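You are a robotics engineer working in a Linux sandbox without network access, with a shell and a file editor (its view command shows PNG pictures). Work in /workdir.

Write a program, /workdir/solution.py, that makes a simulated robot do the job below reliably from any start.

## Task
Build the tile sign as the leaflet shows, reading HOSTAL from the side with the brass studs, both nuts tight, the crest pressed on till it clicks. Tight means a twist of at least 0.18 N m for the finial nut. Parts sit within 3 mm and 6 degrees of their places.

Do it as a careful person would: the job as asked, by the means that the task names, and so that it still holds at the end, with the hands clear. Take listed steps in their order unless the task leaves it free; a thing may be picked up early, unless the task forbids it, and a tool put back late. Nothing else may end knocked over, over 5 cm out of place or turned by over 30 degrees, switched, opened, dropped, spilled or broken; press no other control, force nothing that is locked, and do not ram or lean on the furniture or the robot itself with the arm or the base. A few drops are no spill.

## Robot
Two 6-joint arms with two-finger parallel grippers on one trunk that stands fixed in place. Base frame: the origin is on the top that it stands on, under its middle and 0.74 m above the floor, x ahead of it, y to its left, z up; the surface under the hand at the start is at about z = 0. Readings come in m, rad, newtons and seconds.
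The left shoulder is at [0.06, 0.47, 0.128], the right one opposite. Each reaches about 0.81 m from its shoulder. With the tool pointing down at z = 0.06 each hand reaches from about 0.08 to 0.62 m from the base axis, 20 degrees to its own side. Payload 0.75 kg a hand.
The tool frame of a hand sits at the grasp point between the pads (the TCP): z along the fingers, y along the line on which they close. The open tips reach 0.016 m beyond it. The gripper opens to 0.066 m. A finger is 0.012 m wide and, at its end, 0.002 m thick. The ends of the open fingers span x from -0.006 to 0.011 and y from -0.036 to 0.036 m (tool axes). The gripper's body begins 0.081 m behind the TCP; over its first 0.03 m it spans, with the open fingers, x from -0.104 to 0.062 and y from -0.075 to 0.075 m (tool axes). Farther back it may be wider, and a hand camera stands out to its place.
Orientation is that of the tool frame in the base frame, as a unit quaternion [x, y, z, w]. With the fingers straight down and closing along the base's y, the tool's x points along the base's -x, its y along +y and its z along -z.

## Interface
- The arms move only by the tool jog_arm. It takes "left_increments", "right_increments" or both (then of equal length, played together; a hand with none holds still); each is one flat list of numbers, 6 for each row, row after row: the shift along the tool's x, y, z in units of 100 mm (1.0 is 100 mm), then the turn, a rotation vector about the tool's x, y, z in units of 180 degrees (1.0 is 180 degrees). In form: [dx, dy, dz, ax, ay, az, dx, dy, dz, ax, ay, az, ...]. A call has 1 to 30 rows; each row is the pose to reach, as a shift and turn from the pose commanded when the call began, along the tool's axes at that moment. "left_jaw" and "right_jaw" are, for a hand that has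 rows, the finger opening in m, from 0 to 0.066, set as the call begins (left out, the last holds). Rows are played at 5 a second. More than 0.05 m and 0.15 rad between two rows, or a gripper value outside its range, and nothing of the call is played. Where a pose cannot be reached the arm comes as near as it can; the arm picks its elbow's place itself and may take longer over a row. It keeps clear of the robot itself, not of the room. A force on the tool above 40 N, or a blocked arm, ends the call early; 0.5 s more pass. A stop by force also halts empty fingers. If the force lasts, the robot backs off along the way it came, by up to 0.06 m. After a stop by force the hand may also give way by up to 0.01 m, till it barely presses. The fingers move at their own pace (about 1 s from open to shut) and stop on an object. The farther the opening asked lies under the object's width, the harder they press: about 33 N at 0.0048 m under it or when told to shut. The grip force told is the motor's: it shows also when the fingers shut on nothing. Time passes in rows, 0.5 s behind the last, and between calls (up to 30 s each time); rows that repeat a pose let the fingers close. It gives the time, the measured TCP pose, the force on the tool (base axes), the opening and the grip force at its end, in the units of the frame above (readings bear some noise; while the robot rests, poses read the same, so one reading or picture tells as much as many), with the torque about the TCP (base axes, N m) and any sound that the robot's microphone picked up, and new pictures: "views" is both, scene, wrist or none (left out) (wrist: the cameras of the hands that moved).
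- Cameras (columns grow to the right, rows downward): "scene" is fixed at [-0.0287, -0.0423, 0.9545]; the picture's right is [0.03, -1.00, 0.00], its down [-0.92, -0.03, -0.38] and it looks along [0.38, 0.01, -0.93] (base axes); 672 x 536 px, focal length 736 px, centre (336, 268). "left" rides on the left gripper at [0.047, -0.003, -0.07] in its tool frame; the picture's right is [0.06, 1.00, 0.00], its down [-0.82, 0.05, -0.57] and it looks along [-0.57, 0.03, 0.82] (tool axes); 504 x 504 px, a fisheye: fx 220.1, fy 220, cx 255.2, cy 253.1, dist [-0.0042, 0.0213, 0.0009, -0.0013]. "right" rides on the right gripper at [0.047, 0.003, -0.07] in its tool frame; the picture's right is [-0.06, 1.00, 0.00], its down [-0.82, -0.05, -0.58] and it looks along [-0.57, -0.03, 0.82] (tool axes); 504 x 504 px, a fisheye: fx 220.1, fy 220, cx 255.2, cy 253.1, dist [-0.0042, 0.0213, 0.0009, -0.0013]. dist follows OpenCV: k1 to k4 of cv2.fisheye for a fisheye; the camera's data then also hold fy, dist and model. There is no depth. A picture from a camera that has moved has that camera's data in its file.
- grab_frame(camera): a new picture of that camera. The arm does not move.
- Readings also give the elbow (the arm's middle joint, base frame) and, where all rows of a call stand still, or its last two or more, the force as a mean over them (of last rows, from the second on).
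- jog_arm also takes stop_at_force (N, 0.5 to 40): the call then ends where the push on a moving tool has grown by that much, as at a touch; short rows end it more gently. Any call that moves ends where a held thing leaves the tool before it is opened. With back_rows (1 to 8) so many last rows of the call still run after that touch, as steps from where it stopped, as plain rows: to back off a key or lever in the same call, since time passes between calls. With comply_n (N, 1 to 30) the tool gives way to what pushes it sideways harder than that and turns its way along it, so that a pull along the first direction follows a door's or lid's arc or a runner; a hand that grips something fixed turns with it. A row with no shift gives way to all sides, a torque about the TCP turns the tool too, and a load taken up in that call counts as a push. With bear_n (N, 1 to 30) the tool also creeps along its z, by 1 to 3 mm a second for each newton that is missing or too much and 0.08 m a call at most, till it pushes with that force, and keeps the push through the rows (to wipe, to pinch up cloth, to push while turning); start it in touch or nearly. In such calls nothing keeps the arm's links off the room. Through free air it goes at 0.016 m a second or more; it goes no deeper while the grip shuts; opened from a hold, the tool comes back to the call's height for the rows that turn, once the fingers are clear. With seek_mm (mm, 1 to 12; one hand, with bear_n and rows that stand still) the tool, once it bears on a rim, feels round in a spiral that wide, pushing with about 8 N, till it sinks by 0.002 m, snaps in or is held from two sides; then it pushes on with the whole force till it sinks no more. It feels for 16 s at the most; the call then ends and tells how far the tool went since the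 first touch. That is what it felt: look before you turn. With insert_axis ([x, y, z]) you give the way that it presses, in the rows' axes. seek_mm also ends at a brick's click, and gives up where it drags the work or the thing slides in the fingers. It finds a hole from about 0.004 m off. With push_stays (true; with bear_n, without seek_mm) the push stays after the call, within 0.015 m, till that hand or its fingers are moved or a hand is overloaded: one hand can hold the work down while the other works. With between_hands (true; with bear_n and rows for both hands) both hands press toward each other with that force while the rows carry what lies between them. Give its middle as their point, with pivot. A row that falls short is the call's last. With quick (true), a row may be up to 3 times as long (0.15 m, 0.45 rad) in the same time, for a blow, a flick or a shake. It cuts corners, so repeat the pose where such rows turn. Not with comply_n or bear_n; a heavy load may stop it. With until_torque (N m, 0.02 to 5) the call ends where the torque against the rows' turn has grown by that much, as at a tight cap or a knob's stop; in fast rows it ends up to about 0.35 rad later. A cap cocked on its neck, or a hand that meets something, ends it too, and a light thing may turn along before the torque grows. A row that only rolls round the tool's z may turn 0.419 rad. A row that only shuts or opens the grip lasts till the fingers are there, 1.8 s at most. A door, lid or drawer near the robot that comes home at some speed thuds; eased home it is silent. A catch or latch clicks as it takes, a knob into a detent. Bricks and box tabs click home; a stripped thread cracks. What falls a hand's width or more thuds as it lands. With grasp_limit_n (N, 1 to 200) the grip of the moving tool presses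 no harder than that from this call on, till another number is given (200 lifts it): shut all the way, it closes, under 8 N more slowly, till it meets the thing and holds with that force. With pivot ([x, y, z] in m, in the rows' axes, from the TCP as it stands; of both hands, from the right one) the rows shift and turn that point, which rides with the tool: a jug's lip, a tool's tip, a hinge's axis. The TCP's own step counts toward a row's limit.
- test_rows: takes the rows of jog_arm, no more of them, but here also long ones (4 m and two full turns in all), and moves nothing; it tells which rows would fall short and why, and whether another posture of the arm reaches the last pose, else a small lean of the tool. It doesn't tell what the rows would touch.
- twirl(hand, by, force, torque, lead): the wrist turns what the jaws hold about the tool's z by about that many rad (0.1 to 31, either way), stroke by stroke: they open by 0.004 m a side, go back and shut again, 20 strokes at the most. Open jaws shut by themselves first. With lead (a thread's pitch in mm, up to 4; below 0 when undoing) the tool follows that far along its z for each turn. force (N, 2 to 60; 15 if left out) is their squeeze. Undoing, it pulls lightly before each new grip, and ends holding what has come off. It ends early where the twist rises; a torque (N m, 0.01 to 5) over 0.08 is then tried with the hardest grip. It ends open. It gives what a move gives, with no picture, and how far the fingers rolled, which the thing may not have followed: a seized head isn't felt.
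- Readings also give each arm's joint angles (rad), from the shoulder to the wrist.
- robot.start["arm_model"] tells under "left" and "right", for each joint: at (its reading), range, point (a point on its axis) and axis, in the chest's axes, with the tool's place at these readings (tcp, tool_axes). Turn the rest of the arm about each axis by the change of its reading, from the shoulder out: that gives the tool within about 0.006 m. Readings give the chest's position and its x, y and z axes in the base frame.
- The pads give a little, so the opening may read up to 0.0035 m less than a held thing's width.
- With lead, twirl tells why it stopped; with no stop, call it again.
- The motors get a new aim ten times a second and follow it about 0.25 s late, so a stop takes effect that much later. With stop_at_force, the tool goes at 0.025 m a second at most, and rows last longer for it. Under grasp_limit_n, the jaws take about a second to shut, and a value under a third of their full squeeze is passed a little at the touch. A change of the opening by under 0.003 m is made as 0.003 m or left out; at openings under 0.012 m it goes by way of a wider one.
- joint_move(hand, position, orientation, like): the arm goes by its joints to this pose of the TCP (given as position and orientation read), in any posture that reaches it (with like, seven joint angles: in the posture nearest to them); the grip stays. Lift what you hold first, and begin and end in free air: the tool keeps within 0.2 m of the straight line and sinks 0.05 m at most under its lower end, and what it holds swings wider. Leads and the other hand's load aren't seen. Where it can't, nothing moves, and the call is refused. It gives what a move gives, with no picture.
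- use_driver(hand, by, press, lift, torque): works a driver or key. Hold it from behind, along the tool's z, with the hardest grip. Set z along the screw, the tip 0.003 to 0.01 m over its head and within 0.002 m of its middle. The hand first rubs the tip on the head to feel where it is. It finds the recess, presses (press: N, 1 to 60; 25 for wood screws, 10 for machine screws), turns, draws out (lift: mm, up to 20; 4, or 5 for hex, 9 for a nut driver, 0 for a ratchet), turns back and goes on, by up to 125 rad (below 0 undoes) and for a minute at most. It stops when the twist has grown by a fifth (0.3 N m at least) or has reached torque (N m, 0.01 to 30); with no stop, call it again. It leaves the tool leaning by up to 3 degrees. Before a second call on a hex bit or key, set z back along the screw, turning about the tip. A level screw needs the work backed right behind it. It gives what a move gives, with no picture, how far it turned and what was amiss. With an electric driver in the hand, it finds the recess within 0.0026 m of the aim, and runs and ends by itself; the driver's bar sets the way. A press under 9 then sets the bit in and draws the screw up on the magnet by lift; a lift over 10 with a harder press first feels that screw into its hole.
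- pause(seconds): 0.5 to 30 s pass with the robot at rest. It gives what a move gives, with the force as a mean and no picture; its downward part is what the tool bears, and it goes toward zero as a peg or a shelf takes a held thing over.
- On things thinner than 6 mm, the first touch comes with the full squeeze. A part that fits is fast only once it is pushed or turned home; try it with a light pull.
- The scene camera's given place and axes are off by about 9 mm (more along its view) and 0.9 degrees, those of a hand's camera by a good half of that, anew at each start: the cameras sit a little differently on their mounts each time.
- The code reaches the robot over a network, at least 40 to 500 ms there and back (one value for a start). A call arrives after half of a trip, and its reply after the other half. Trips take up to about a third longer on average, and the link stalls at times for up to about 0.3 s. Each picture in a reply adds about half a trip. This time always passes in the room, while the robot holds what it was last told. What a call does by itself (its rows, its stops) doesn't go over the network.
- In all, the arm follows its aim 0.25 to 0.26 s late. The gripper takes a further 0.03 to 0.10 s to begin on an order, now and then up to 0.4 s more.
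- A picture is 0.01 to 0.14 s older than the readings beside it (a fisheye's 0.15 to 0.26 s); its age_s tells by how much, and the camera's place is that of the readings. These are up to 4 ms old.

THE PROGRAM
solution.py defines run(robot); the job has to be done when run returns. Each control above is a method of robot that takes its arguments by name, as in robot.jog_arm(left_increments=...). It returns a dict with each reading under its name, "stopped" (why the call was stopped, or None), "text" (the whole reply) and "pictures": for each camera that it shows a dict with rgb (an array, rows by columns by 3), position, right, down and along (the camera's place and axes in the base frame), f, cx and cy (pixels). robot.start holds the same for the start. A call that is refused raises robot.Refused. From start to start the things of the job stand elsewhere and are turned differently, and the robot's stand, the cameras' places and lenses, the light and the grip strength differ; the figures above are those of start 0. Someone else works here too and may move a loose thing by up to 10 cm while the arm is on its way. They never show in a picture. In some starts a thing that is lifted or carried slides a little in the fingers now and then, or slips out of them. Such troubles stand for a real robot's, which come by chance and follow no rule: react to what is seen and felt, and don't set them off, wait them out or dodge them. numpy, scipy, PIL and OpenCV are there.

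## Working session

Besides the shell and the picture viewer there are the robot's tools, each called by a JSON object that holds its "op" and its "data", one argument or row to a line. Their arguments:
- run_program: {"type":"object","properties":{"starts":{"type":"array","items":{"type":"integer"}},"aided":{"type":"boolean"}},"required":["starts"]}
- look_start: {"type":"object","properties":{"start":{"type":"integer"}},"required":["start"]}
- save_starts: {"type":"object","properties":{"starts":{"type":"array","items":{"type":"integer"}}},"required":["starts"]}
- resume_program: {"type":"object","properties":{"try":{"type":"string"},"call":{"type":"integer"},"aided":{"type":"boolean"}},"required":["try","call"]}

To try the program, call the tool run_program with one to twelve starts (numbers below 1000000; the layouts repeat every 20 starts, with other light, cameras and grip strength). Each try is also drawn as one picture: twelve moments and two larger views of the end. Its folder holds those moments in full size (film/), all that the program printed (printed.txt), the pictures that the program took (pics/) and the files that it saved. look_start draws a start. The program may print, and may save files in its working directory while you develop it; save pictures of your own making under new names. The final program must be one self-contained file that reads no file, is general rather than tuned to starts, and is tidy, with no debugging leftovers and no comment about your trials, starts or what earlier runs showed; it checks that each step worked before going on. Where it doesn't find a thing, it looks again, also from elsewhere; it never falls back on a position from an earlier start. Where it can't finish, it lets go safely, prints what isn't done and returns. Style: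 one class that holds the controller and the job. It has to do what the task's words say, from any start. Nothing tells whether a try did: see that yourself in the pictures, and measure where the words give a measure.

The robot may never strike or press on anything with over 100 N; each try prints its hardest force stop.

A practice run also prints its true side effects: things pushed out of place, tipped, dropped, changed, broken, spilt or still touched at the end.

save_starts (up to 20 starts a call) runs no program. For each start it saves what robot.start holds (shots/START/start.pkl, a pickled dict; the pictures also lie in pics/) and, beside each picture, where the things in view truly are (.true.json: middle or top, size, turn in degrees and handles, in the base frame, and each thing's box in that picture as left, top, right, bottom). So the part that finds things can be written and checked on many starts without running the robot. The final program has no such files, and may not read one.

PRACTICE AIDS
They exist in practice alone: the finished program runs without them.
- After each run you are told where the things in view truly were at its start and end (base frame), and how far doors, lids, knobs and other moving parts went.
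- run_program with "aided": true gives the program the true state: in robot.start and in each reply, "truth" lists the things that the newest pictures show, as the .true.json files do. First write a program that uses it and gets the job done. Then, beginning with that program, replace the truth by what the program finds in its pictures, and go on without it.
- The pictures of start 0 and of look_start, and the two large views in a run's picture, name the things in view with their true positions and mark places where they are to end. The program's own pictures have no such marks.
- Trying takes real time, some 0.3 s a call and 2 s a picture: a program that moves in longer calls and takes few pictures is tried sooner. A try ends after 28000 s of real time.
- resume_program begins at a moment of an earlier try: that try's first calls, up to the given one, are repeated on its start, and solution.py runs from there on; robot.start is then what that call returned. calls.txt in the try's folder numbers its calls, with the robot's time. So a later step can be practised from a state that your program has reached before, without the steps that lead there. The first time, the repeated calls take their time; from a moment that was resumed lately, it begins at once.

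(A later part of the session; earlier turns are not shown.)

```bash
cd /workdir && cat t6.py && cat t7.py && cat solution.py && ls runs && cat shots/0/pics/*scene*.true.json | head -150
```

```text
from shapes import *
import pickle
from scipy.optimize import least_squares
np.set_printoptions(suppress=True,precision=2,linewidth=160)
def TT(r,h): return pose(r[h+'_position'],Rot.from_quat(r[h+'_orientation']).as_matrix())
F0=np.array([[14.5,28.2,-32.9],[8.1,1.,14.75],[8.1,.3,14.75],[-1.3,.3,14.8],[-25.7,7.4,-56.]])
def fpts(F,op):
    P=[];T=[]
    for s in(-1,1):
        G=np.c_[F[:,0],s*(F[:,1]+op*500),F[:,2]]/1000
        for a,b,t in((0,1,np.linspace(.25,.96,30)),(2,3,np.linspace(.15,.85,10)),(3,4,np.linspace(.04,.85,40))):
            P.append(G[a]+t[:,None]*(G[b]-G[a])); T.append(np.tile(s*unit(G[b]-G[a]),(len(t),1)))
    return np.vstack(P),np.vstack(T)
def fexp(pic,M,F,op):
    P,T=fpts(F,op); uv=project(pic,move(inv(M),P)); tg=unit(project(pic,move(inv(M),P+T*1e-4))-uv)
    return dict(P=P,uv=uv,n=np.c_[-tg[:,1],tg[:,0]],e=np.tile([70.,60,50],(len(P),1)))
free=np.full((504,504),255,np.uint8)
def fitmount(pic,M0,F,op,M=None,reaches=(16,10,5,2.5)):
    img=pic['rgb'].astype(np.float32); M=M0 if M is None else M; W0=np.diag(1/np.repeat((.004,.006),3)**2)*10
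    for reach in reaches:
        E=fexp(pic,M,F,op); d,ok,m=measure(img,free,E,reach); tgt=E['uv']+d[:,None]*E['n']; P=E['P']
        for c in np.geomspace(reach*.6,max(.6,reach*.12),5):
            Q=move(inv(M),P); r=((project(pic,Q)-tgt)*E['n']).sum(1)
            G=jac(pic,Q,E['n'])@M[:3,:3].T; J=-np.c_[G,np.cross(P-M[:3,3],G)]; w=ok/(1+(r/c)**2)**2
            M=nudge(M,-np.linalg.solve((J.T*w)@J+W0,(J.T*w)@r+W0@gap(M,M0)))
    E.update(ok=ok,r=r,tgt=tgt,w=w); return M,E
if __name__=='__main__':
    groups=[]
    for s in range(20):
        S=pickle.load(open(f'shots/{s}/start.pkl','rb'))
        for h in('left','right'): groups.append(dict(M0=inv(TT(S,h))@campose(S['pictures'][h]),v=[(S['pictures'][h],S[h+'_opening'])],s=s,h=h))
    L=pickle.load(open('runs/004_start14/log.pkl','rb'))
    for h,idx in(('left',range(8,13)),('right',range(2,7))):
        g=[x for x in groups if x['s']==14 and x['h']==h][0]; g['v']=[(L[i][3]['pictures'][h],L[i][3][h+'_opening']) for i in idx]*3
    F=F0.copy()
    for it in range(5):
        for g in groups:
            g['M'],E=fitmount(g['v'][0][0],g['M0'],F,g['v'][0][1],g.get('M'),(16,10,5,2.5) if it<2 else (3,))
            g['E']=[fitmount(p,g['M0'],F,op,g['M'],(3,))[1] for p,op in g['v']]
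        H=np.eye(15)/3**2; b=H@(F-F0).ravel()
        for g in groups:
            Jm=[];Jf=[];r=[];w=[]
            for (pic,op),E in zip(g['v'],g['E']):
                M=g['M'];P=fpts(F,op)[0];Q=move(inv(M),P); rr=((project(pic,Q)-E['tgt'])*E['n']).sum(1)
                G=jac(pic,Q,E['n'])@M[:3,:3].T; Jm.append(-np.c_[G,np.cross(P-M[:3,3],G)])
                Jf.append(np.stack([((fpts(F+e.reshape(5,3)*.01,op)[0]-P)*G).sum(1)/.01 for e in np.eye(15)],1)); r.append(rr); w.append(E['ok']/(1+(rr/.7)**2))
            Jm,Jf,r,w=map(np.concatenate,(Jm,Jf,r,w)); W0=np.diag(1/np.repeat((.003,.005),3)**2)
            A=np.linalg.inv((Jm.T*w)@Jm+W0); Bm=(Jm.T*w)@Jf
            H+=(Jf.T*w)@Jf-Bm.T@A@Bm; b+=(Jf.T*w)@r-Bm.T@A@((Jm.T*w)@r+W0@gap(g['M'],g['M0']))
        F=F-np.linalg.solve(H,b).reshape(5,3)
    print(F)
    G=np.array([gap(g['M'],g['M0']) for g in groups])*[1e3,1e3,1e3,57.3,57.3,57.3]
    print(G.mean(0),G.std(0)); print(G[[0,28,29]]); print(np.array([np.mean(g['E'][0]['ok']&(abs(g['E'][0]['r'])<.5)) for g in groups]))
    cv2.imwrite('v/a.jpg',draw(groups[0]['v'][0][0],groups[0]['E'][0],3)[550:1300,100:1450])
from ba import *
L=pickle.load(open('runs/004_start14/log.pkl','rb')); cams=pickle.load(open('cams14.pkl','rb')); p0,_=pickle.load(open('ba0.pkl','rb'))
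B=pose((.362,-.091,0))
def nut(p): return [rod((0,0,p['dh']/2),p['dr'],p['dh']/2,'brass'),rod((0,0,p['dh']+2),p['nr'],2,'brass'),ball((0,0,p['qz']),p['qr'],'brass')]
def crest(p): return [rod((0,0,0),p['cr'],p['ch'],'cobalt',0),rod((0,0,(p['s0']-20)/2),p['s1'],(-20-p['s0'])/2,'cobalt')]
PAINT['brass']=(190,150,40)
P=dict(p0,dh=14.,dr=13.,nr=4.5,qz=23.,qr=7.,cr=27.5,ch=6.,s0=-42.5,s1=12.,n1x=405.,n1y=247.,n1z=12.,n2x=166.,n2y=-76.,n2z=12.,n2t=116.,n2a=180.,cx=470.,cy=129.,cz=21.,ct=97.,ca=6.)
def wf(p):
    W=world(p,B)
    W=[b for b in W if b['name']!='A']
    W.append(dict(name='n1',T=pose(np.array([p['n1x'],p['n1y'],p['n1z']])/1000),solids=nut(p)))
    W.append(dict(name='n2',T=pose(np.array([p['n2x'],p['n2y'],p['n2z']])/1000,turn('z',p['n2a'])@turn('y',p['n2t']))@pose((0,0,-.010)),solids=nut(p)))
    W.append(dict(name='c',T=pose(np.array([p['cx'],p['cy'],p['cz']])/1000,turn('z',p['ca'])@turn('y',p['ct'])),solids=crest(p)))
    return W
idx=(16,17,18,19,21,30,31,32,33,35,36,37,38,23,27,28,22,24,25,26)
views=[dict(pic=L[i][3]['pictures'][L[i][0]],C=cams[i],free=freemask(None,L[i][0])) for i in idx]
new=[k for k in P if k not in p0]
P=ba(views,P,wf,its=5,fixed=list(p0),reach=7,prior=10)
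P=ba(views,P,wf,its=5,fixed=('bdy',),reach=3,prior=10)
ims=[draw(v['pic'],v['E'],3)[200:800,480:1080] for i,v in zip(idx,views) if i in (17,18,31,32,37,38)]
cv2.imwrite('v/a.jpg',np.vstack([np.hstack(ims[:3]),np.hstack(ims[3:])]))
import numpy as np, pickle
from scipy.spatial.transform import Rotation as Rot
def run(robot):
    def Rz(a): return Rot.from_euler('z',a).as_matrix()
    def Ry(a): return Rot.from_euler('y',a).as_matrix()
    def fk(q):
        A=Rz(-q[0]); B=A@Ry(q[1]); C=B@Ry(q[2]); D=C@Rz(-q[3])@Ry(q[4])@Rz(-q[5])
        return np.array([.06,.47,.128])+B@[.06,0,.3]+C@[0,0,.3]+D@[0,0,.1998],D
    q0=np.array([1.0,.5,.95,0.3,1.45,.5])
    robot.joint_move(hand='right',position=[.25,-.35,.25],orientation=[0,1,0,0])
    p,R=fk(q0)
    r=robot.joint_move(hand='left',position=p.tolist(),orientation=Rot.from_matrix(R).as_quat().tolist())
    cur=[p,R]; log=[]
    def go(qs):
        rows=[]
        for q in qs:
            p,R=fk(q); rows+=list(cur[1].T@(p-cur[0])*10)+list(Rot.from_matrix(cur[1].T@R).as_rotvec()/np.pi)
        r=robot.jog_arm(left_increments=[float(x) for x in rows]); cur[:]=p,R
        log.append((q,r['left_joint angles'],r['left_position'],r['left_wrist_force'],r['clock']))


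    q=q0.copy(); out=[]
    for j,n in ((2,1),(4,1)):
        for d in [1]*14+[-1]*14:
            q=q.copy(); q[j]+=d*.003
            go([q]*n)
            m=np.delete(log[-1][1],2)
            out.append(f'{j} {round((q-q0)[j]*1000)} {np.round((m-q)*1000).astype(int)} {np.round((log[-1][2]-fk(q)[0])*1000,1)}')
    for d in [1]*8:
        q=q.copy(); q[2]+=d*.003; p,R=fk(q)
        r=robot.joint_move(hand='left',position=p.tolist(),orientation=Rot.from_matrix(R).as_quat().tolist())
        m=np.delete(r['left_joint angles'],2)
        out.append(f"jm {round((q-q0)[2]*1000)} {np.round((m-q)*1000).astype(int)} {np.round((r['left_position']-fk(q)[0])*1000,1)} {r['clock']}")
    open('o.txt','w').write('\n'.join(out))
002_start1
003_start0
004_start14
005_start3
006_start3
007_start3
008_start3
{"time_s": 0.0, "things": [{"name": "sign stand", "centre": [0.356, -0.013, 0.067], "size": [0.384, 0.07, 0.109], "yaw": -90.0, "tilt": 0, "foot_top_z": [0.012, 0.121], "box": [195, 221, 484, 287]}, {"name": "blue letter tile", "centre": [0.355, 0.327, 0.05], "size": [0.05, 0.008, 0.075], "yaw": -90.0, "tilt": 0, "foot_top_z": [0.012, 0.087], "box": [63, 229, 113, 253]}, {"name": "yellow letter tile", "centre": [0.407, -0.268, 0.05], "size": [0.05, 0.008, 0.075], "yaw": -90.0, "tilt": 0, "foot_top_z": [0.012, 0.087], "box": [505, 206, 554, 232]}, {"name": "green letter tile", "centre": [0.357, -0.353, 0.05], "size": [0.05, 0.008, 0.075], "yaw": -90.0, "tilt": 0, "foot_top_z": [0.012, 0.087], "box": [570, 242, 623, 267]}, {"name": "orange letter tile", "centre": [0.305, 0.242, 0.05], "size": [0.05, 0.008, 0.075], "yaw": -90.0, "tilt": 0, "foot_top_z": [0.012, 0.087], "box": [119, 265, 169, 289]}, {"name": "red letter tile", "centre": [0.405, 0.242, 0.05], "size": [0.05, 0.008, 0.075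], "yaw": -90.0, "tilt": 0, "foot_top_z": [0.012, 0.087]}, {"name": "purple letter tile", "centre": [0.307, -0.268, 0.05], "size": [0.05, 0.008, 0.075], "yaw": -90.0, "tilt": 0, "foot_top_z": [0.012, 0.087], "box": [509, 276, 560, 300]}, {"name": "top bar", "centre": [0.246, -0.014, 0.032], "size": [0.38, 0.02, 0.019], "yaw": -90.0, "tilt": 0, "foot_top_z": [0.022, 0.041], "box": [192, 321, 482, 346]}, {"name": "finial nut", "centre": [0.479, -0.019, 0.027], "size": [0.026, 0.026, 0.03], "yaw": 121.0, "tilt": 0, "foot_top_z": [0.012, 0.042], "box": [337, 169, 356, 190]}, {"name": "finial nut", "centre": [0.253, -0.342, 0.027], "size": [0.026, 0.026, 0.03], "yaw": 8.0, "tilt": 0, "foot_top_z": [0.012, 0.042], "box": [574, 327, 598, 349]}, {"name": "flower crest", "centre": [0.452, 0.073, 0.022], "size": [0.055, 0.024, 0.07], "yaw": -149.0, "tilt": 97, "foot_top_z": [0.006, 0.038], "box": [292, 175, 306, 207]}, {"name": "beige work board", "centre": [0.351, -0.013, 0.013], "size": [0.84, 0.33, 0.026], "yaw": -90.0, "tilt": 0, "foot_top_z": [0.0, 0.026], "box": [17, 154, 661, 393]}, {"name": "tile sign leaflet", "centre": [0.642, -0.049, 0.133], "size": [0.42, 0.193, 0.265], "yaw": -88.0, "tilt": 0, "foot_top_z": [0.0, 0.265], "box": [214, 0, 534, 147]}]}
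```

View /workdir/start0/pics/000_scene.png

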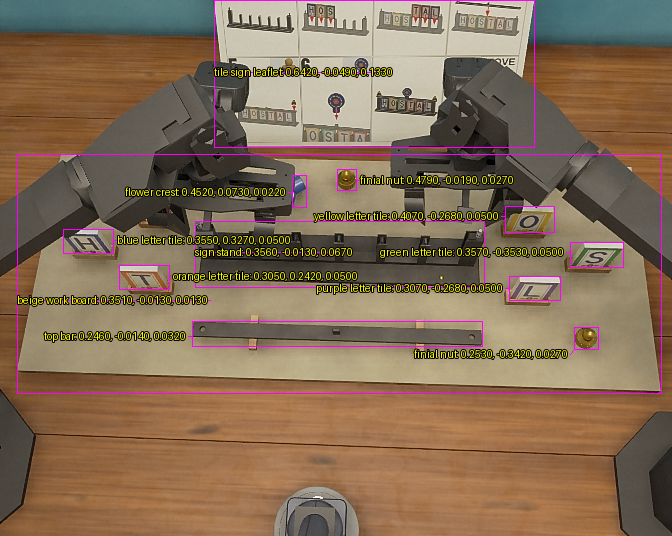

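```bash
cd /workdir && python -c "
import pickle,numpy as np,cv2
L=pickle.load(open('runs/003_start0/log.pkl','rb'))
for i,(h,p,R,r) in enumerate(L): print(i,h,np.round(p,3),np.round(R[:,2],2),list(r.get('pictures',{})))
L2=pickle.load(open('runs/004_start14/log.pkl','rb'))
for i,(h,p,R,r) in enumerate(L2): print(i,h,np.round(p,3),np.round(R[:,2],2),list(r.get('pictures',{})))
print(L[3][3]['text'])
import json
for s in range(20):
    import glob
    f=glob.glob(f'shots/{s}/pics/*scene*.true.json')[0]
    T=json.load(open(f))['things']
    b=[t for t in T if 'board' in t['name']][0]
    print(s,'B',b['centre'][:2],b['yaw'],[(t['name'][:6],t['centre'][:2],t['yaw'],t['tilt']) for t in T if t['name'][:3] in('fin','flo')])
"
```

```text
0 right [ 0.25 -0.35  0.25] [ 0.  0. -1.] []
1 left [0.3 0.1 0.2] [ 0.  0. -1.] ['scene', 'left']
2 left [0.3  0.1  0.15] [ 0.  0. -1.] ['left']
3 left [0.35 0.12 0.16] [ 0.  0. -1.] ['left']
4 left [0.35 0.12 0.16] [ 0.  0. -1.] ['left']
5 left [0.35 0.06 0.13] [ 0.  0. -1.] ['left']
6 left [0.35 0.06 0.16] [ 0.  0. -1.] ['left']
7 left [0.35 0.12 0.16] [ 0.  0. -1.] ['left']
8 left [0.35 0.12 0.16] [ 0.  0. -1.] ['left']
9 left [0.35 0.06 0.13] [ 0.  0. -1.] ['left']
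10 left [0.35 0.06 0.13] [ 0.  0. -1.] ['left']
11 left [0.35 0.06 0.13] [ 0.  0. -1.] ['left']
12 left [0.35 0.12 0.2 ] [ 0.  0. -1.] ['left']
13 left [0.305 0.242 0.15 ] [ 0.  0. -1.] ['left']
14 left [0.305 0.242 0.115] [ 0.  0. -1.] ['left']
15 left [0.305 0.242 0.15 ] [ 0.  0. -1.] ['left']
16 left [0.28  0.242 0.115] [ 0.  0. -1.] ['left']
17 left [0.3  0.15 0.2 ] [ 0.  0. -1.] []
18 left [0.452 0.073 0.15 ] [ 0.  0. -1.] ['left']
19 left [0.452 0.073 0.08 ] [ 0.  0. -1.] ['left']
20 left [0.4 0.1 0.2] [ 0.  0. -1.] []
21 left [0.24 0.13 0.15] [ 0.  0. -1.] ['left']
22 left [0.23 0.13 0.08] [ 0.  0. -1.] ['left']
23 left [0.23 0.   0.08] [ 0.  0. -1.] ['left']
24 right [ 0.253 -0.342  0.14 ] [ 0.  0. -1.] ['right']
25 right [ 0.253 -0.342  0.11 ] [ 0.  0. -1.] ['right']
0 left [0.25 0.33 0.25] [ 0.  0. -1.] ['left']
1 right [ 0.25 -0.25  0.25] [ 0.  0. -1.] ['right']
2 right [ 0.22 -0.4   0.07] [ 0.  0. -1.] ['scene', 'right']
3 right [ 0.22 -0.4   0.07] [ 0.  0. -1.] ['scene', 'right']
4 right [ 0.22 -0.4   0.07] [ 0.  0. -1.] ['scene', 'right']
5 right [ 0.22 -0.4   0.07] [ 0.  0. -1.] ['scene', 'right']
6 right [ 0.22 -0.4   0.07] [ 0.  0. -1.] ['scene', 'right']
7 right [ 0.22 -0.4   0.07] [ 0.  0. -1.] ['scene', 'right']
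8 left [0.22 0.18 0.07] [ 0.  0. -1.] ['left']
9 left [0.22 0.18 0.07] [ 0.  0. -1.] ['left']
10 left [0.22 0.18 0.07] [ 0.  0. -1.] ['left']
11 left [0.22 0.18 0.07] [ 0.  0. -1.] ['left']
12 left [0.22 0.18 0.07] [ 0.  0. -1.] ['left']
13 left [0.22 0.18 0.07] [ 0.  0. -1.] ['left']
14 left [0.25 0.2  0.2 ] [ 0.  0. -1.] []
15 right [ 0.2  -0.3   0.15] [ 0.  0. -1.] ['right']
16 right [ 0.162 -0.076  0.12 ] [ 0.  0. -1.] ['right']
17 right [ 0.162 -0.076  0.06 ] [ 0.  0. -1.] ['right']
18 right [ 0.162 -0.076  0.06 ] [ 0.  0. -1.] ['right']
19 right [ 0.162 -0.076  0.06 ] [ 0.  0. -1.] ['right']
20 right [ 0.162 -0.076  0.06 ] [ 0.  0. -1.] []
21 right [ 0.162 -0.076  0.06 ] [ 0.  0. -1.] ['right']
22 right [ 0.25 -0.11  0.09] [ 0.  0. -1.] ['right']
23 right [ 0.25 -0.11  0.09] [ 0.5   0.   -0.87] ['right']
24 right [ 0.25 -0.23  0.09] [ 0.5   0.   -0.87] ['right']
25 right [ 0.33 -0.26  0.15] [ 0.5   0.   -0.87] ['right']
26 right [ 0.367 -0.23   0.16 ] [ 0.    0.5  -0.87] ['right']
27 right [ 0.367 -0.18   0.13 ] [ 0.    0.5  -0.87] ['right']
28 right [ 0.367 -0.12   0.12 ] [ 0.    0.5  -0.87] ['right']
29 right [ 0.3  -0.3   0.25] [ 0.  0. -1.] []
30 left [0.462 0.129 0.16 ] [ 0.  0. -1.] ['left']
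31 left [0.462 0.129 0.08 ] [ 0.  0. -1.] ['left']
32 left [0.462 0.129 0.08 ] [ 0.   -0.34 -0.94] ['left']
33 left [0.462 0.129 0.08 ] [ 0.  0. -1.] ['left']
34 left [0.462 0.129 0.16 ] [ 0.  0. -1.] []
35 left [0.42  0.247 0.13 ] [ 0.  0. -1.] ['left']
36 left [0.42  0.25  0.075] [ 0.  0. -1.] ['left']
37 left [0.42  0.27  0.075] [ 0.   -0.57 -0.82] ['left']
38 left [0.42  0.3   0.075] [ 0.   -0.71 -0.71] ['left']
clock: 9.1
left_position: [0.3475, 0.1214, 0.1613]
left_orientation: [-0.001, 1.0, -0.001, -0.002]
left_wrist_force: [-2.7, 3.3, -1.3]
left_mean force: [-2.34, 2.84, -1.09]
left_wrist_torque: [-0.01, -0.03, 0.06]
left_opening: 0.066
left_grip_force: 0.1
left_joint angles: [0.88, 0.332, 0.0, 1.344, 0.005, 1.468, 0.88]
left_elbow: [0.1579, 0.3519, 0.392]
right_position: [0.2503, -0.3491, 0.2508]
right_orientation: [-0.003, 1.0, 0.002, 0.001]
right_wrist_force: [1.5, 1.1, 1.1]
right_mean force: [1.27, 1.49, 0.67]
right_wrist_torque: [0.01, -0.03, -0.01]
right_opening: 0.066
right_grip_force: 0.0
right_joint angles: [0.564, -0.442, 0.0, 1.925, 0.003, 1.653, 0.559]
right_elbow: [-0.003, -0.5101, 0.4251]
left joints allow a turn about the tool's z of: [3.84, -2.094]
chest position: [-0.0001, 0.0001, 0.128]
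chest axes: [[1.0, 0.0, 0.0], [0.0, 1.0, 0.0], [0.0, 0.0, 1.0]]
0 B [0.351, -0.013] -90.0 [('finial', [0.479, -0.019], 121.0, 0), ('finial', [0.253, -0.342], 8.0, 0), ('flower', [0.452, 0.073], -149.0, 97)]
1 B [0.361, -0.089] -89.0 [('finial', [0.314, 0.286], 119.0, 0), ('finial', [0.451, -0.049], -59.0, 0), ('flower', [0.481, -0.369], 172.0, 97)]
2 B [0.337, 0.027] -93.0 [('finial', [0.283, 0.209], 3.0, 0), ('finial', [0.317, -0.256], -60.0, 0), ('flower', [0.448, -0.162], 63.0, 97)]
3 B [0.36, -0.065] -91.0 [('finial', [0.284, 0.227], -81.0, 0), ('finial', [0.495, -0.152], -36.0, 0), ('flower', [0.446, 0.034], -37.0, 97)]
4 B [0.358, -0.129] -91.0 [('finial', [0.369, 0.328], 111.0, 116), ('finial', [0.256, -0.434], -104.0, 0), ('flower', [0.46, -0.345], -27.0, 97)]
5 B [0.324, 0.082] -93.0 [('finial', [0.473, 0.295], -91.0, 0), ('finial', [0.413, -0.18], -142.0, 0), ('flower', [0.406, 0.109], -102.0, 97)]
6 B [0.345, 0.045] -88.0 [('finial', [0.19, 0.263], 170.0, 0), ('finial', [0.375, -0.182], 86.0, 0), ('flower', [0.468, 0.127], 74.0, 97)]
7 B [0.358, -0.035] -91.0 [('finial', [0.227, 0.237], -49.0, 0), ('finial', [0.478, 0.052], 67.0, 0), ('flower', [0.507, -0.29], 101.0, 100)]
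8 B [0.366, -0.1] -90.0 [('finial', [0.247, 0.225], 9.0, 0), ('finial', [0.268, -0.406], -119.0, 0), ('flower', [0.495, -0.186], 100.0, 97)]
9 B [0.341, 0.034] -89.0 [('finial', [0.422, 0.066], 76.0, 0), ('finial', [0.251, -0.33], 71.0, 0), ('flower', [0.446, -0.315], -172.0, 97)]
10 B [0.34, 0.082] -91.0 [('finial', [0.422, 0.087], 177.0, 0), ('finial', [0.203, -0.18], 113.0, 0), ('flower', [0.434, -0.125], -117.0, 97)]
11 B [0.36, -0.013] -90.0 [('finial', [0.372, 0.387], 18.0, 0), ('finial', [0.208, -0.109], -18.0, 0), ('flower', [0.288, -0.362], 137.0, 97)]
12 B [0.354, 0.025] -89.0 [('finial', [0.199, 0.113], -74.0, 0), ('finial', [0.276, -0.226], 32.0, 0), ('flower', [0.453, -0.303], -47.0, 97)]
13 B [0.359, 0.029] -90.0 [('finial', [0.407, 0.446], -156.0, 0), ('finial', [0.167, 0.017], 72.0, 116), ('flower', [0.487, -0.099], -167.0, 97)]
14 B [0.362, -0.091] -90.0 [('finial', [0.405, 0.247], 29.0, 0), ('finial', [0.162, -0.076], -78.0, 116), ('flower', [0.462, 0.129], 96.0, 97)]
15 B [0.37, 0.0] -90.0 [('finial', [0.487, 0.003], -103.0, 0), ('finial', [0.381, -0.392], 174.0, 0), ('flower', [0.195, -0.059], 120.0, 82)]
16 B [0.361, 0.012] -89.0 [('finial', [0.492, -0.061], 19.0, 0), ('finial', [0.215, 0.075], 163.0, 0), ('flower', [0.431, -0.334], 134.0, 97)]
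17 B [0.348, 0.001] -87.0 [('finial', [0.194, 0.089], 95.0, 0), ('finial', [0.474, -0.038], 171.0, 0), ('flower', [0.476, 0.037], -137.0, 97)]
18 B [0.341, -0.081] -88.0 [('finial', [0.458, 0.149], 113.0, 0), ('finial', [0.345, -0.54], 112.0, 116), ('flower', [0.445, 0.008], 89.0, 97)]
19 B [0.343, -0.012] -90.0 [('finial', [0.378, 0.136], -116.0, 0), ('finial', [0.397, 0.061], -178.0, 0), ('flower', [0.457, -0.22], -171.0, 97)]
```

```bash
cd /workdir && python -c "
import pickle,numpy as np,cv2
L=pickle.load(open('runs/004_start14/log.pkl','rb'))
ims=[L[i][3]['pictures'][L[i][0]]['rgb'][:,:,::-1] for i in (0,1,24,27,31,18)]
cv2.imwrite('v/a.jpg',np.vstack([np.hstack(ims[:3]),np.hstack(ims[3:])]))
"
```

```text
(no output)
```

View /workdir/v/a.jpg

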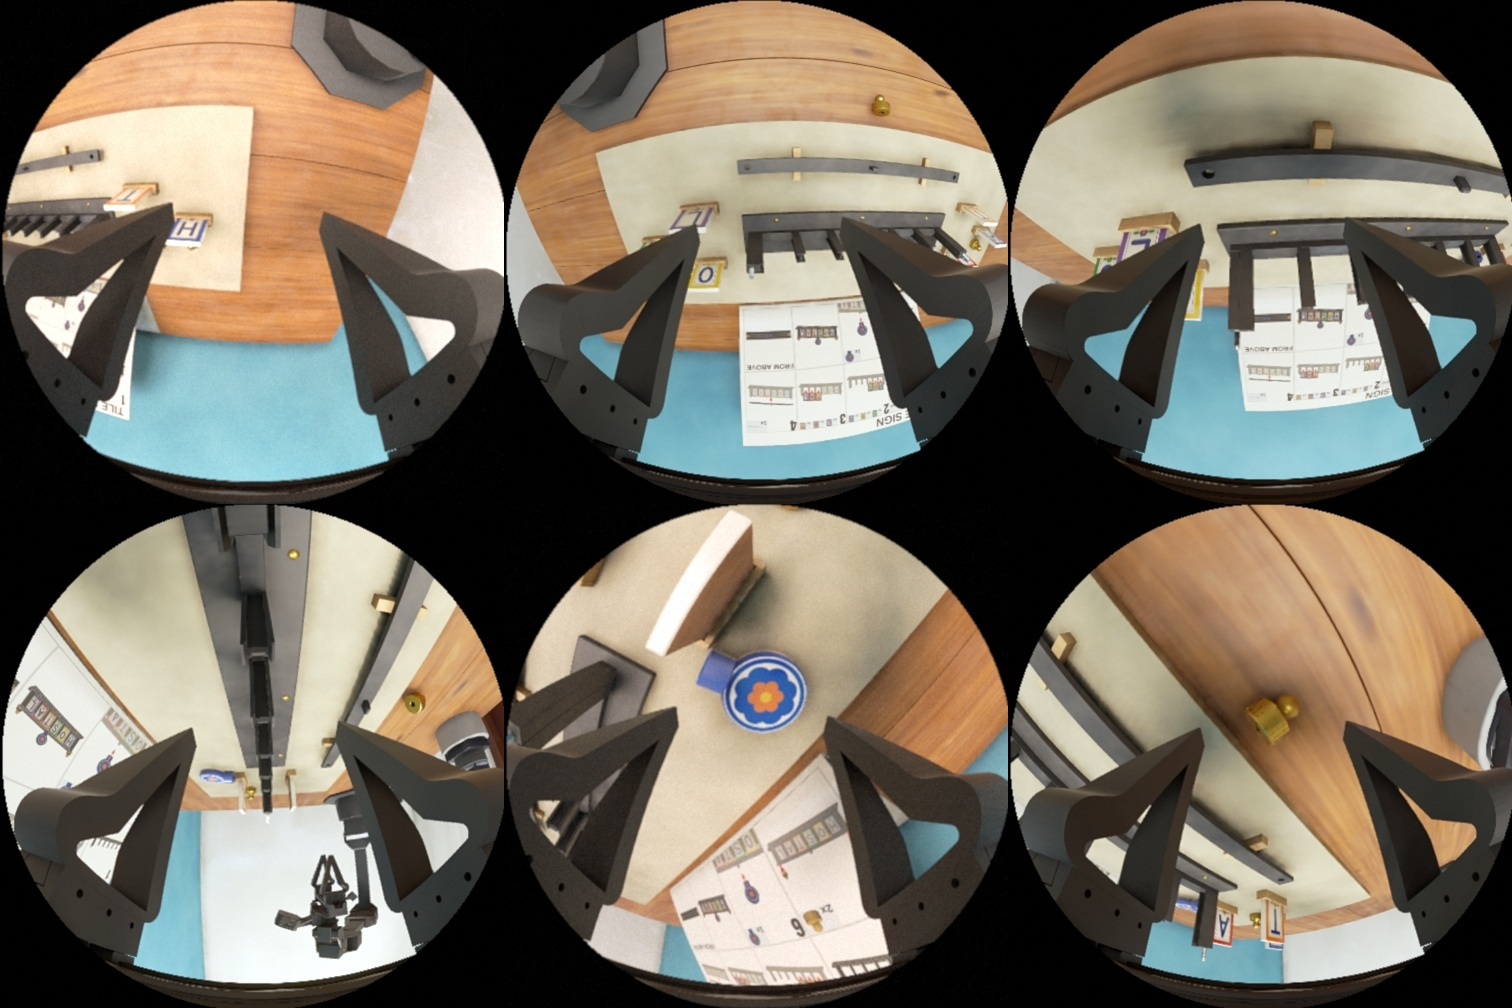

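```bash
cd /workdir && python -c "
import pickle,numpy as np,cv2
ims=[]
for s in range(20):
    S=pickle.load(open(f'shots/{s}/start.pkl','rb'))
    if s<2: print(S.keys()); print(S['arm_model']['left']); print({k:v for k,v in S['pictures']['left'].items() if k!='rgb'})
    print(s,S['chest position'],S['left_position'],S['right_position'],S['left_orientation'],S['arm_model']['left']['joints'][1]['point'] if 'joints' in S['arm_model']['left'] else '')
    ims.append(cv2.resize(S['pictures']['left' if s%2 else 'right']['rgb'][:,:,::-1],(300,300),interpolation=cv2.INTER_AREA))
cv2.imwrite('v/a.jpg',np.vstack([np.hstack(ims[i*5:i*5+5]) for i in range(4)]))
" | cut -c1-900
```

```text
dict_keys(['stopped', 'text', 'clock', 'left_position', 'left_orientation', 'left_wrist_force', 'left_wrist_torque', 'left_opening', 'left_grip_force', 'left_joint angles', 'left_elbow', 'right_position', 'right_orientation', 'right_wrist_force', 'right_wrist_torque', 'right_opening', 'right_grip_force', 'right_joint angles', 'right_elbow', 'chest position', 'chest axes', 'pictures', 'arm_model'])
{'at': [1.05313, 0.29706, 0.0, 0.99606, 0.00105, 1.87064, 1.04702], 'range': [[-3.05433, 3.05433], [-1.81514, 1.22173], [0.0, 0.0], [0.03491, 3.10669], [-3.05433, 3.05433], [-1.8326, 2.19911], [-3.05433, 3.05433]], 'point': [[0.06, 0.47, -0.048], [0.06, 0.47, 0.0], [0.06, 0.47, 0.0], [0.1316, 0.3442, 0.2695], [0.2268, 0.1771, 0.3243], [0.2744, 0.0935, 0.3517], [0.2732, 0.0955, 0.247]], 'axis': [[0.0, 0.0, -1.0], [0.869, 0.4949, 0.0], [0.0, 0.0, 0.0], [0.869, 0.4949, 0.0], [-0.4759, 0.8357, -0.2741], [0.8691, 0.4946, -0.001], [0.0118, -0.0188, 0.9998]], 'slides': [False, False, False, False, False, False, False], 'tcp': [0.2721, 0.0973, 0.152], 'tool_axes': [[-0.9999, 0.0055, 0.0112], [0.0058, 0.9998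, 0.0187], [-0.0111, 0.0188, -0.9998]]}
{'position': array([0.2253, 0.0933, 0.3504]), 'right': array([-0.0544,  0.9984,  0.0195]), 'down': array([0.8227, 0.0338, 0.5676]), 'along': array([ 0.566 ,  0.0469, -0.8231]), 'f': 220.1, 'cx': 255.2, 'cy': 253.1, 'fy': 220.0, 'dist': array([-0.0042,  0.0213,  0.0009, -0.0013]), 'model': 'fisheye', 'age_s': 0.204}
0 [-0.0001, 0.0001, 0.128] [0.2721, 0.0973, 0.28] [0.3238, -0.1394, 0.2305] [0.003, 1.0, 0.01, -0.005] 
dict_keys(['stopped', 'text', 'clock', 'left_position', 'left_orientation', 'left_wrist_force', 'left_wrist_torque', 'left_opening', 'left_grip_force', 'left_joint angles', 'left_elbow', 'right_position', 'right_orientation', 'right_wrist_force', 'right_wrist_torque', 'right_opening', 'right_grip_force', 'right_joint angles', 'right_elbow', 'chest position', 'chest axes', 'pictures', 'arm_model'])
{'at': [0.96901, 0.67719, 0.0, 0.53843, 0.0014, 1.95058, 0.96115], 'range': [[-3.05433, 3.05433], [-1.81514, 1.22173], [0.0, 0.0], [0.03491, 3.10669], [-3.05433, 3.05433], [-1.8326, 2.19911], [-3.05433, 3.05433]], 'point': [[0.06, 0.47, -0.048], [0.06, 0.47, 0.0], [0.06, 0.47, 0.0], [0.1927, 0.2768, 0.1965], [0.2989, 0.1222, 0.2661], [0.3519, 0.045, 0.3009], [0.3504, 0.047, 0.1962]], 'axis': [[0.0, 0.0, -1.0], [0.8243, 0.5662, 0.0], [0.0, 0.0, 0.0], [0.8243, 0.5662, 0.0], [-0.5308, 0.7728, -0.3479], [0.8246, 0.5657, -0.0013], [0.015, -0.0195, 0.9997]], 'slides': [False, False, False, False, False, False, False], 'tcp': [0.349, 0.0488, 0.1012], 'tool_axes': [[-0.9999, 0.0074, 0.0143], [0.0076, 0.9998, 0.0194], [-0.0142, 0.0195, -0.9997]]}
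{'position': array([0.3026, 0.0454, 0.2997]), 'right': array([-0.053 ,  0.9983,  0.0213]), 'down': array([0.8253, 0.0317, 0.5638]), 'along': array([ 0.5623,  0.0475, -0.8256]), 'f': 220.1, 'cx': 255.2, 'cy': 253.1, 'fy': 220.0, 'dist': array([-0.0042,  0.0213,  0.0009, -0.0013]), 'model': 'fisheye', 'age_s': 0.215}
1 [0.0001, 0.0, 0.128] [0.349, 0.0487, 0.2291] [0.3382, -0.2459, 0.232] [0.004, 1.0, 0.01, -0.007] 
2 [0.0003, -0.0, 0.128] [0.3393, 0.0969, 0.2304] [0.3119, -0.1663, 0.2668] [0.004, 1.0, 0.009, -0.006] 
3 [-0.0001, -0.0001, 0.128] [0.3398, 0.0936, 0.2303] [0.3151, -0.1597, 0.231] [0.003, 1.0, 0.009, -0.007] 
4 [-0.0001, 0.0001, 0.128] [0.2878, 0.0061, 0.2293] [0.3652, -0.3357, 0.2322] [0.004, 1.0, 0.011, -0.005] 
5 [-0.0001, -0.0001, 0.128] [0.3516, 0.226, 0.2315] [0.2784, -0.0695, 0.2522] [0.001, 1.0, 0.008, -0.008] 
6 [0.0001, -0.0, 0.1281] [0.306, 0.1773, 0.2328] [0.3472, -0.0532, 0.2308] [0.004, 1.0, 0.009, -0.005] 
7 [0.0001, 0.0001, 0.1279] [0.3497, 0.0464, 0.2291] [0.3309, -0.256, 0.2816] [0.004, 1.0, 0.01, -0.007] 
8 [-0.0001, -0.0001, 0.1281] [0.345, 0.0743, 0.2292] [0.3456, -0.2355, 0.2618] [0.004, 1.0, 0.01, -0.007] 
9 [-0.0001, -0.0, 0.128] [0.3295, 0.1269, 0.2309] [0.3179, -0.1524, 0.2312] [0.002, 1.0, 0.009, -0.007] 
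10 [-0.0001, 0.0, 0.1281] [0.3236, 0.1423, 0.231] [0.3311, -0.1207, 0.267] [0.002, 1.0, 0.008, -0.006] 
11 [-0.0, -0.0001, 0.128] [0.3392, 0.0984, 0.2635] [0.307, -0.1744, 0.2324] [0.002, 1.0, 0.009, -0.007] 
12 [0.0003, -0.0001, 0.1279] [0.3433, 0.0812, 0.2298] [0.3066, -0.1744, 0.2317] [0.003, 1.0, 0.01, -0.007] 
13 [0.0001, -0.0001, 0.1281] [0.302, 0.1843, 0.2764] [0.3366, -0.1019, 0.2302] [0.002, 1.0, 0.008, -0.007] 
14 [0.0001, 0.0, 0.1279] [0.3472, 0.0622, 0.2299] [0.3111, -0.1666, 0.2582] [0.003, 1.0, 0.009, -0.006] 
15 [-0.0001, -0.0002, 0.1281] [0.3349, 0.1108, 0.2299] [0.3415, -0.2413, 0.2659] [0.004, 1.0, 0.009, -0.007] 
16 [0.0, -0.0, 0.1279] [0.3425, 0.0845, 0.2296] [0.2927, -0.1996, 0.3039] [0.003, 1.0, 0.009, -0.007] 
17 [0.0002, -0.0001, 0.1283] [0.3189, 0.1516, 0.2311] [0.3174, -0.1548, 0.2787] [0.003, 1.0, 0.008, -0.006] 
18 [0.0001, -0.0001, 0.128] [0.281, 0.0644, 0.2649] [0.3834, -0.2513, 0.2313] [0.004, 1.0, 0.01, -0.005] 
19 [0.0003, 0.0001, 0.1281] [0.3461, 0.0681, 0.2307] [0.2902, -0.2023, 0.3108] [0.004, 1.0, 0.009, -0.007] 
```

View /workdir/v/a.jpg

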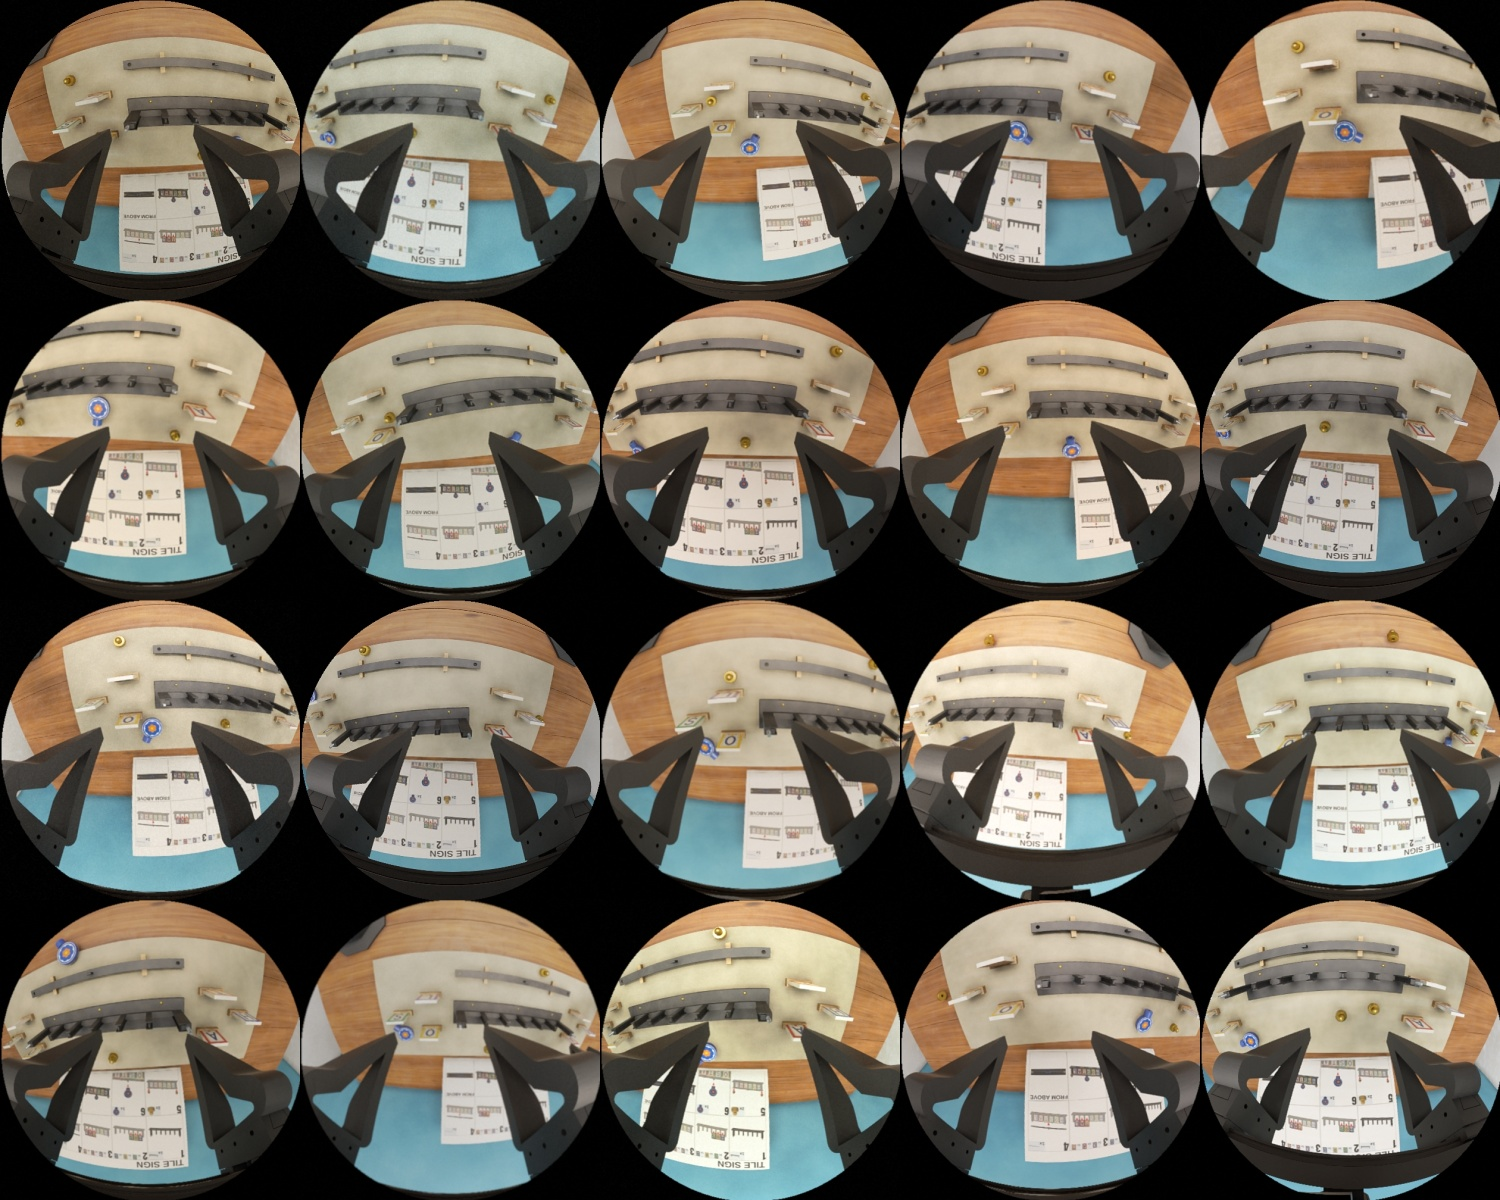

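```bash
cd /workdir && cat > solution.py <<'EOF'
import numpy as np, pickle, os
from scipy.spatial.transform import Rotation as Rot
def run(robot):
    log=[('start',None,robot.start)]
    def go(h,x,y,z,t,shot=True):
        s=1 if h=='left' else -1
        R=Rot.from_euler('y',180-t,degrees=True)
        r=robot.joint_move(hand=h,position=[x,s*y,z],orientation=R.as_quat().tolist())
        r=robot.pause(seconds=.5)
        if shot:
            r['pictures']=robot.grab_frame(camera=h)['pictures']; log.append(('look',h,r))
    go('left',.22,.33,.24,0); go('right',.22,.33,.24,0)
    for h in('left','right'):
        go(h,.22,.11,.22,0); go(h,.30,.11,.20,35); go(h,.42,.25,.21,10); go(h,.24,.30,.19,40); go(h,.22,.36,.25,0,False)
    pickle.dump(log,open('log.pkl','wb'))
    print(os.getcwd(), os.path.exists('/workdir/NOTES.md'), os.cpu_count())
EOF
```

```text
(no output)
```

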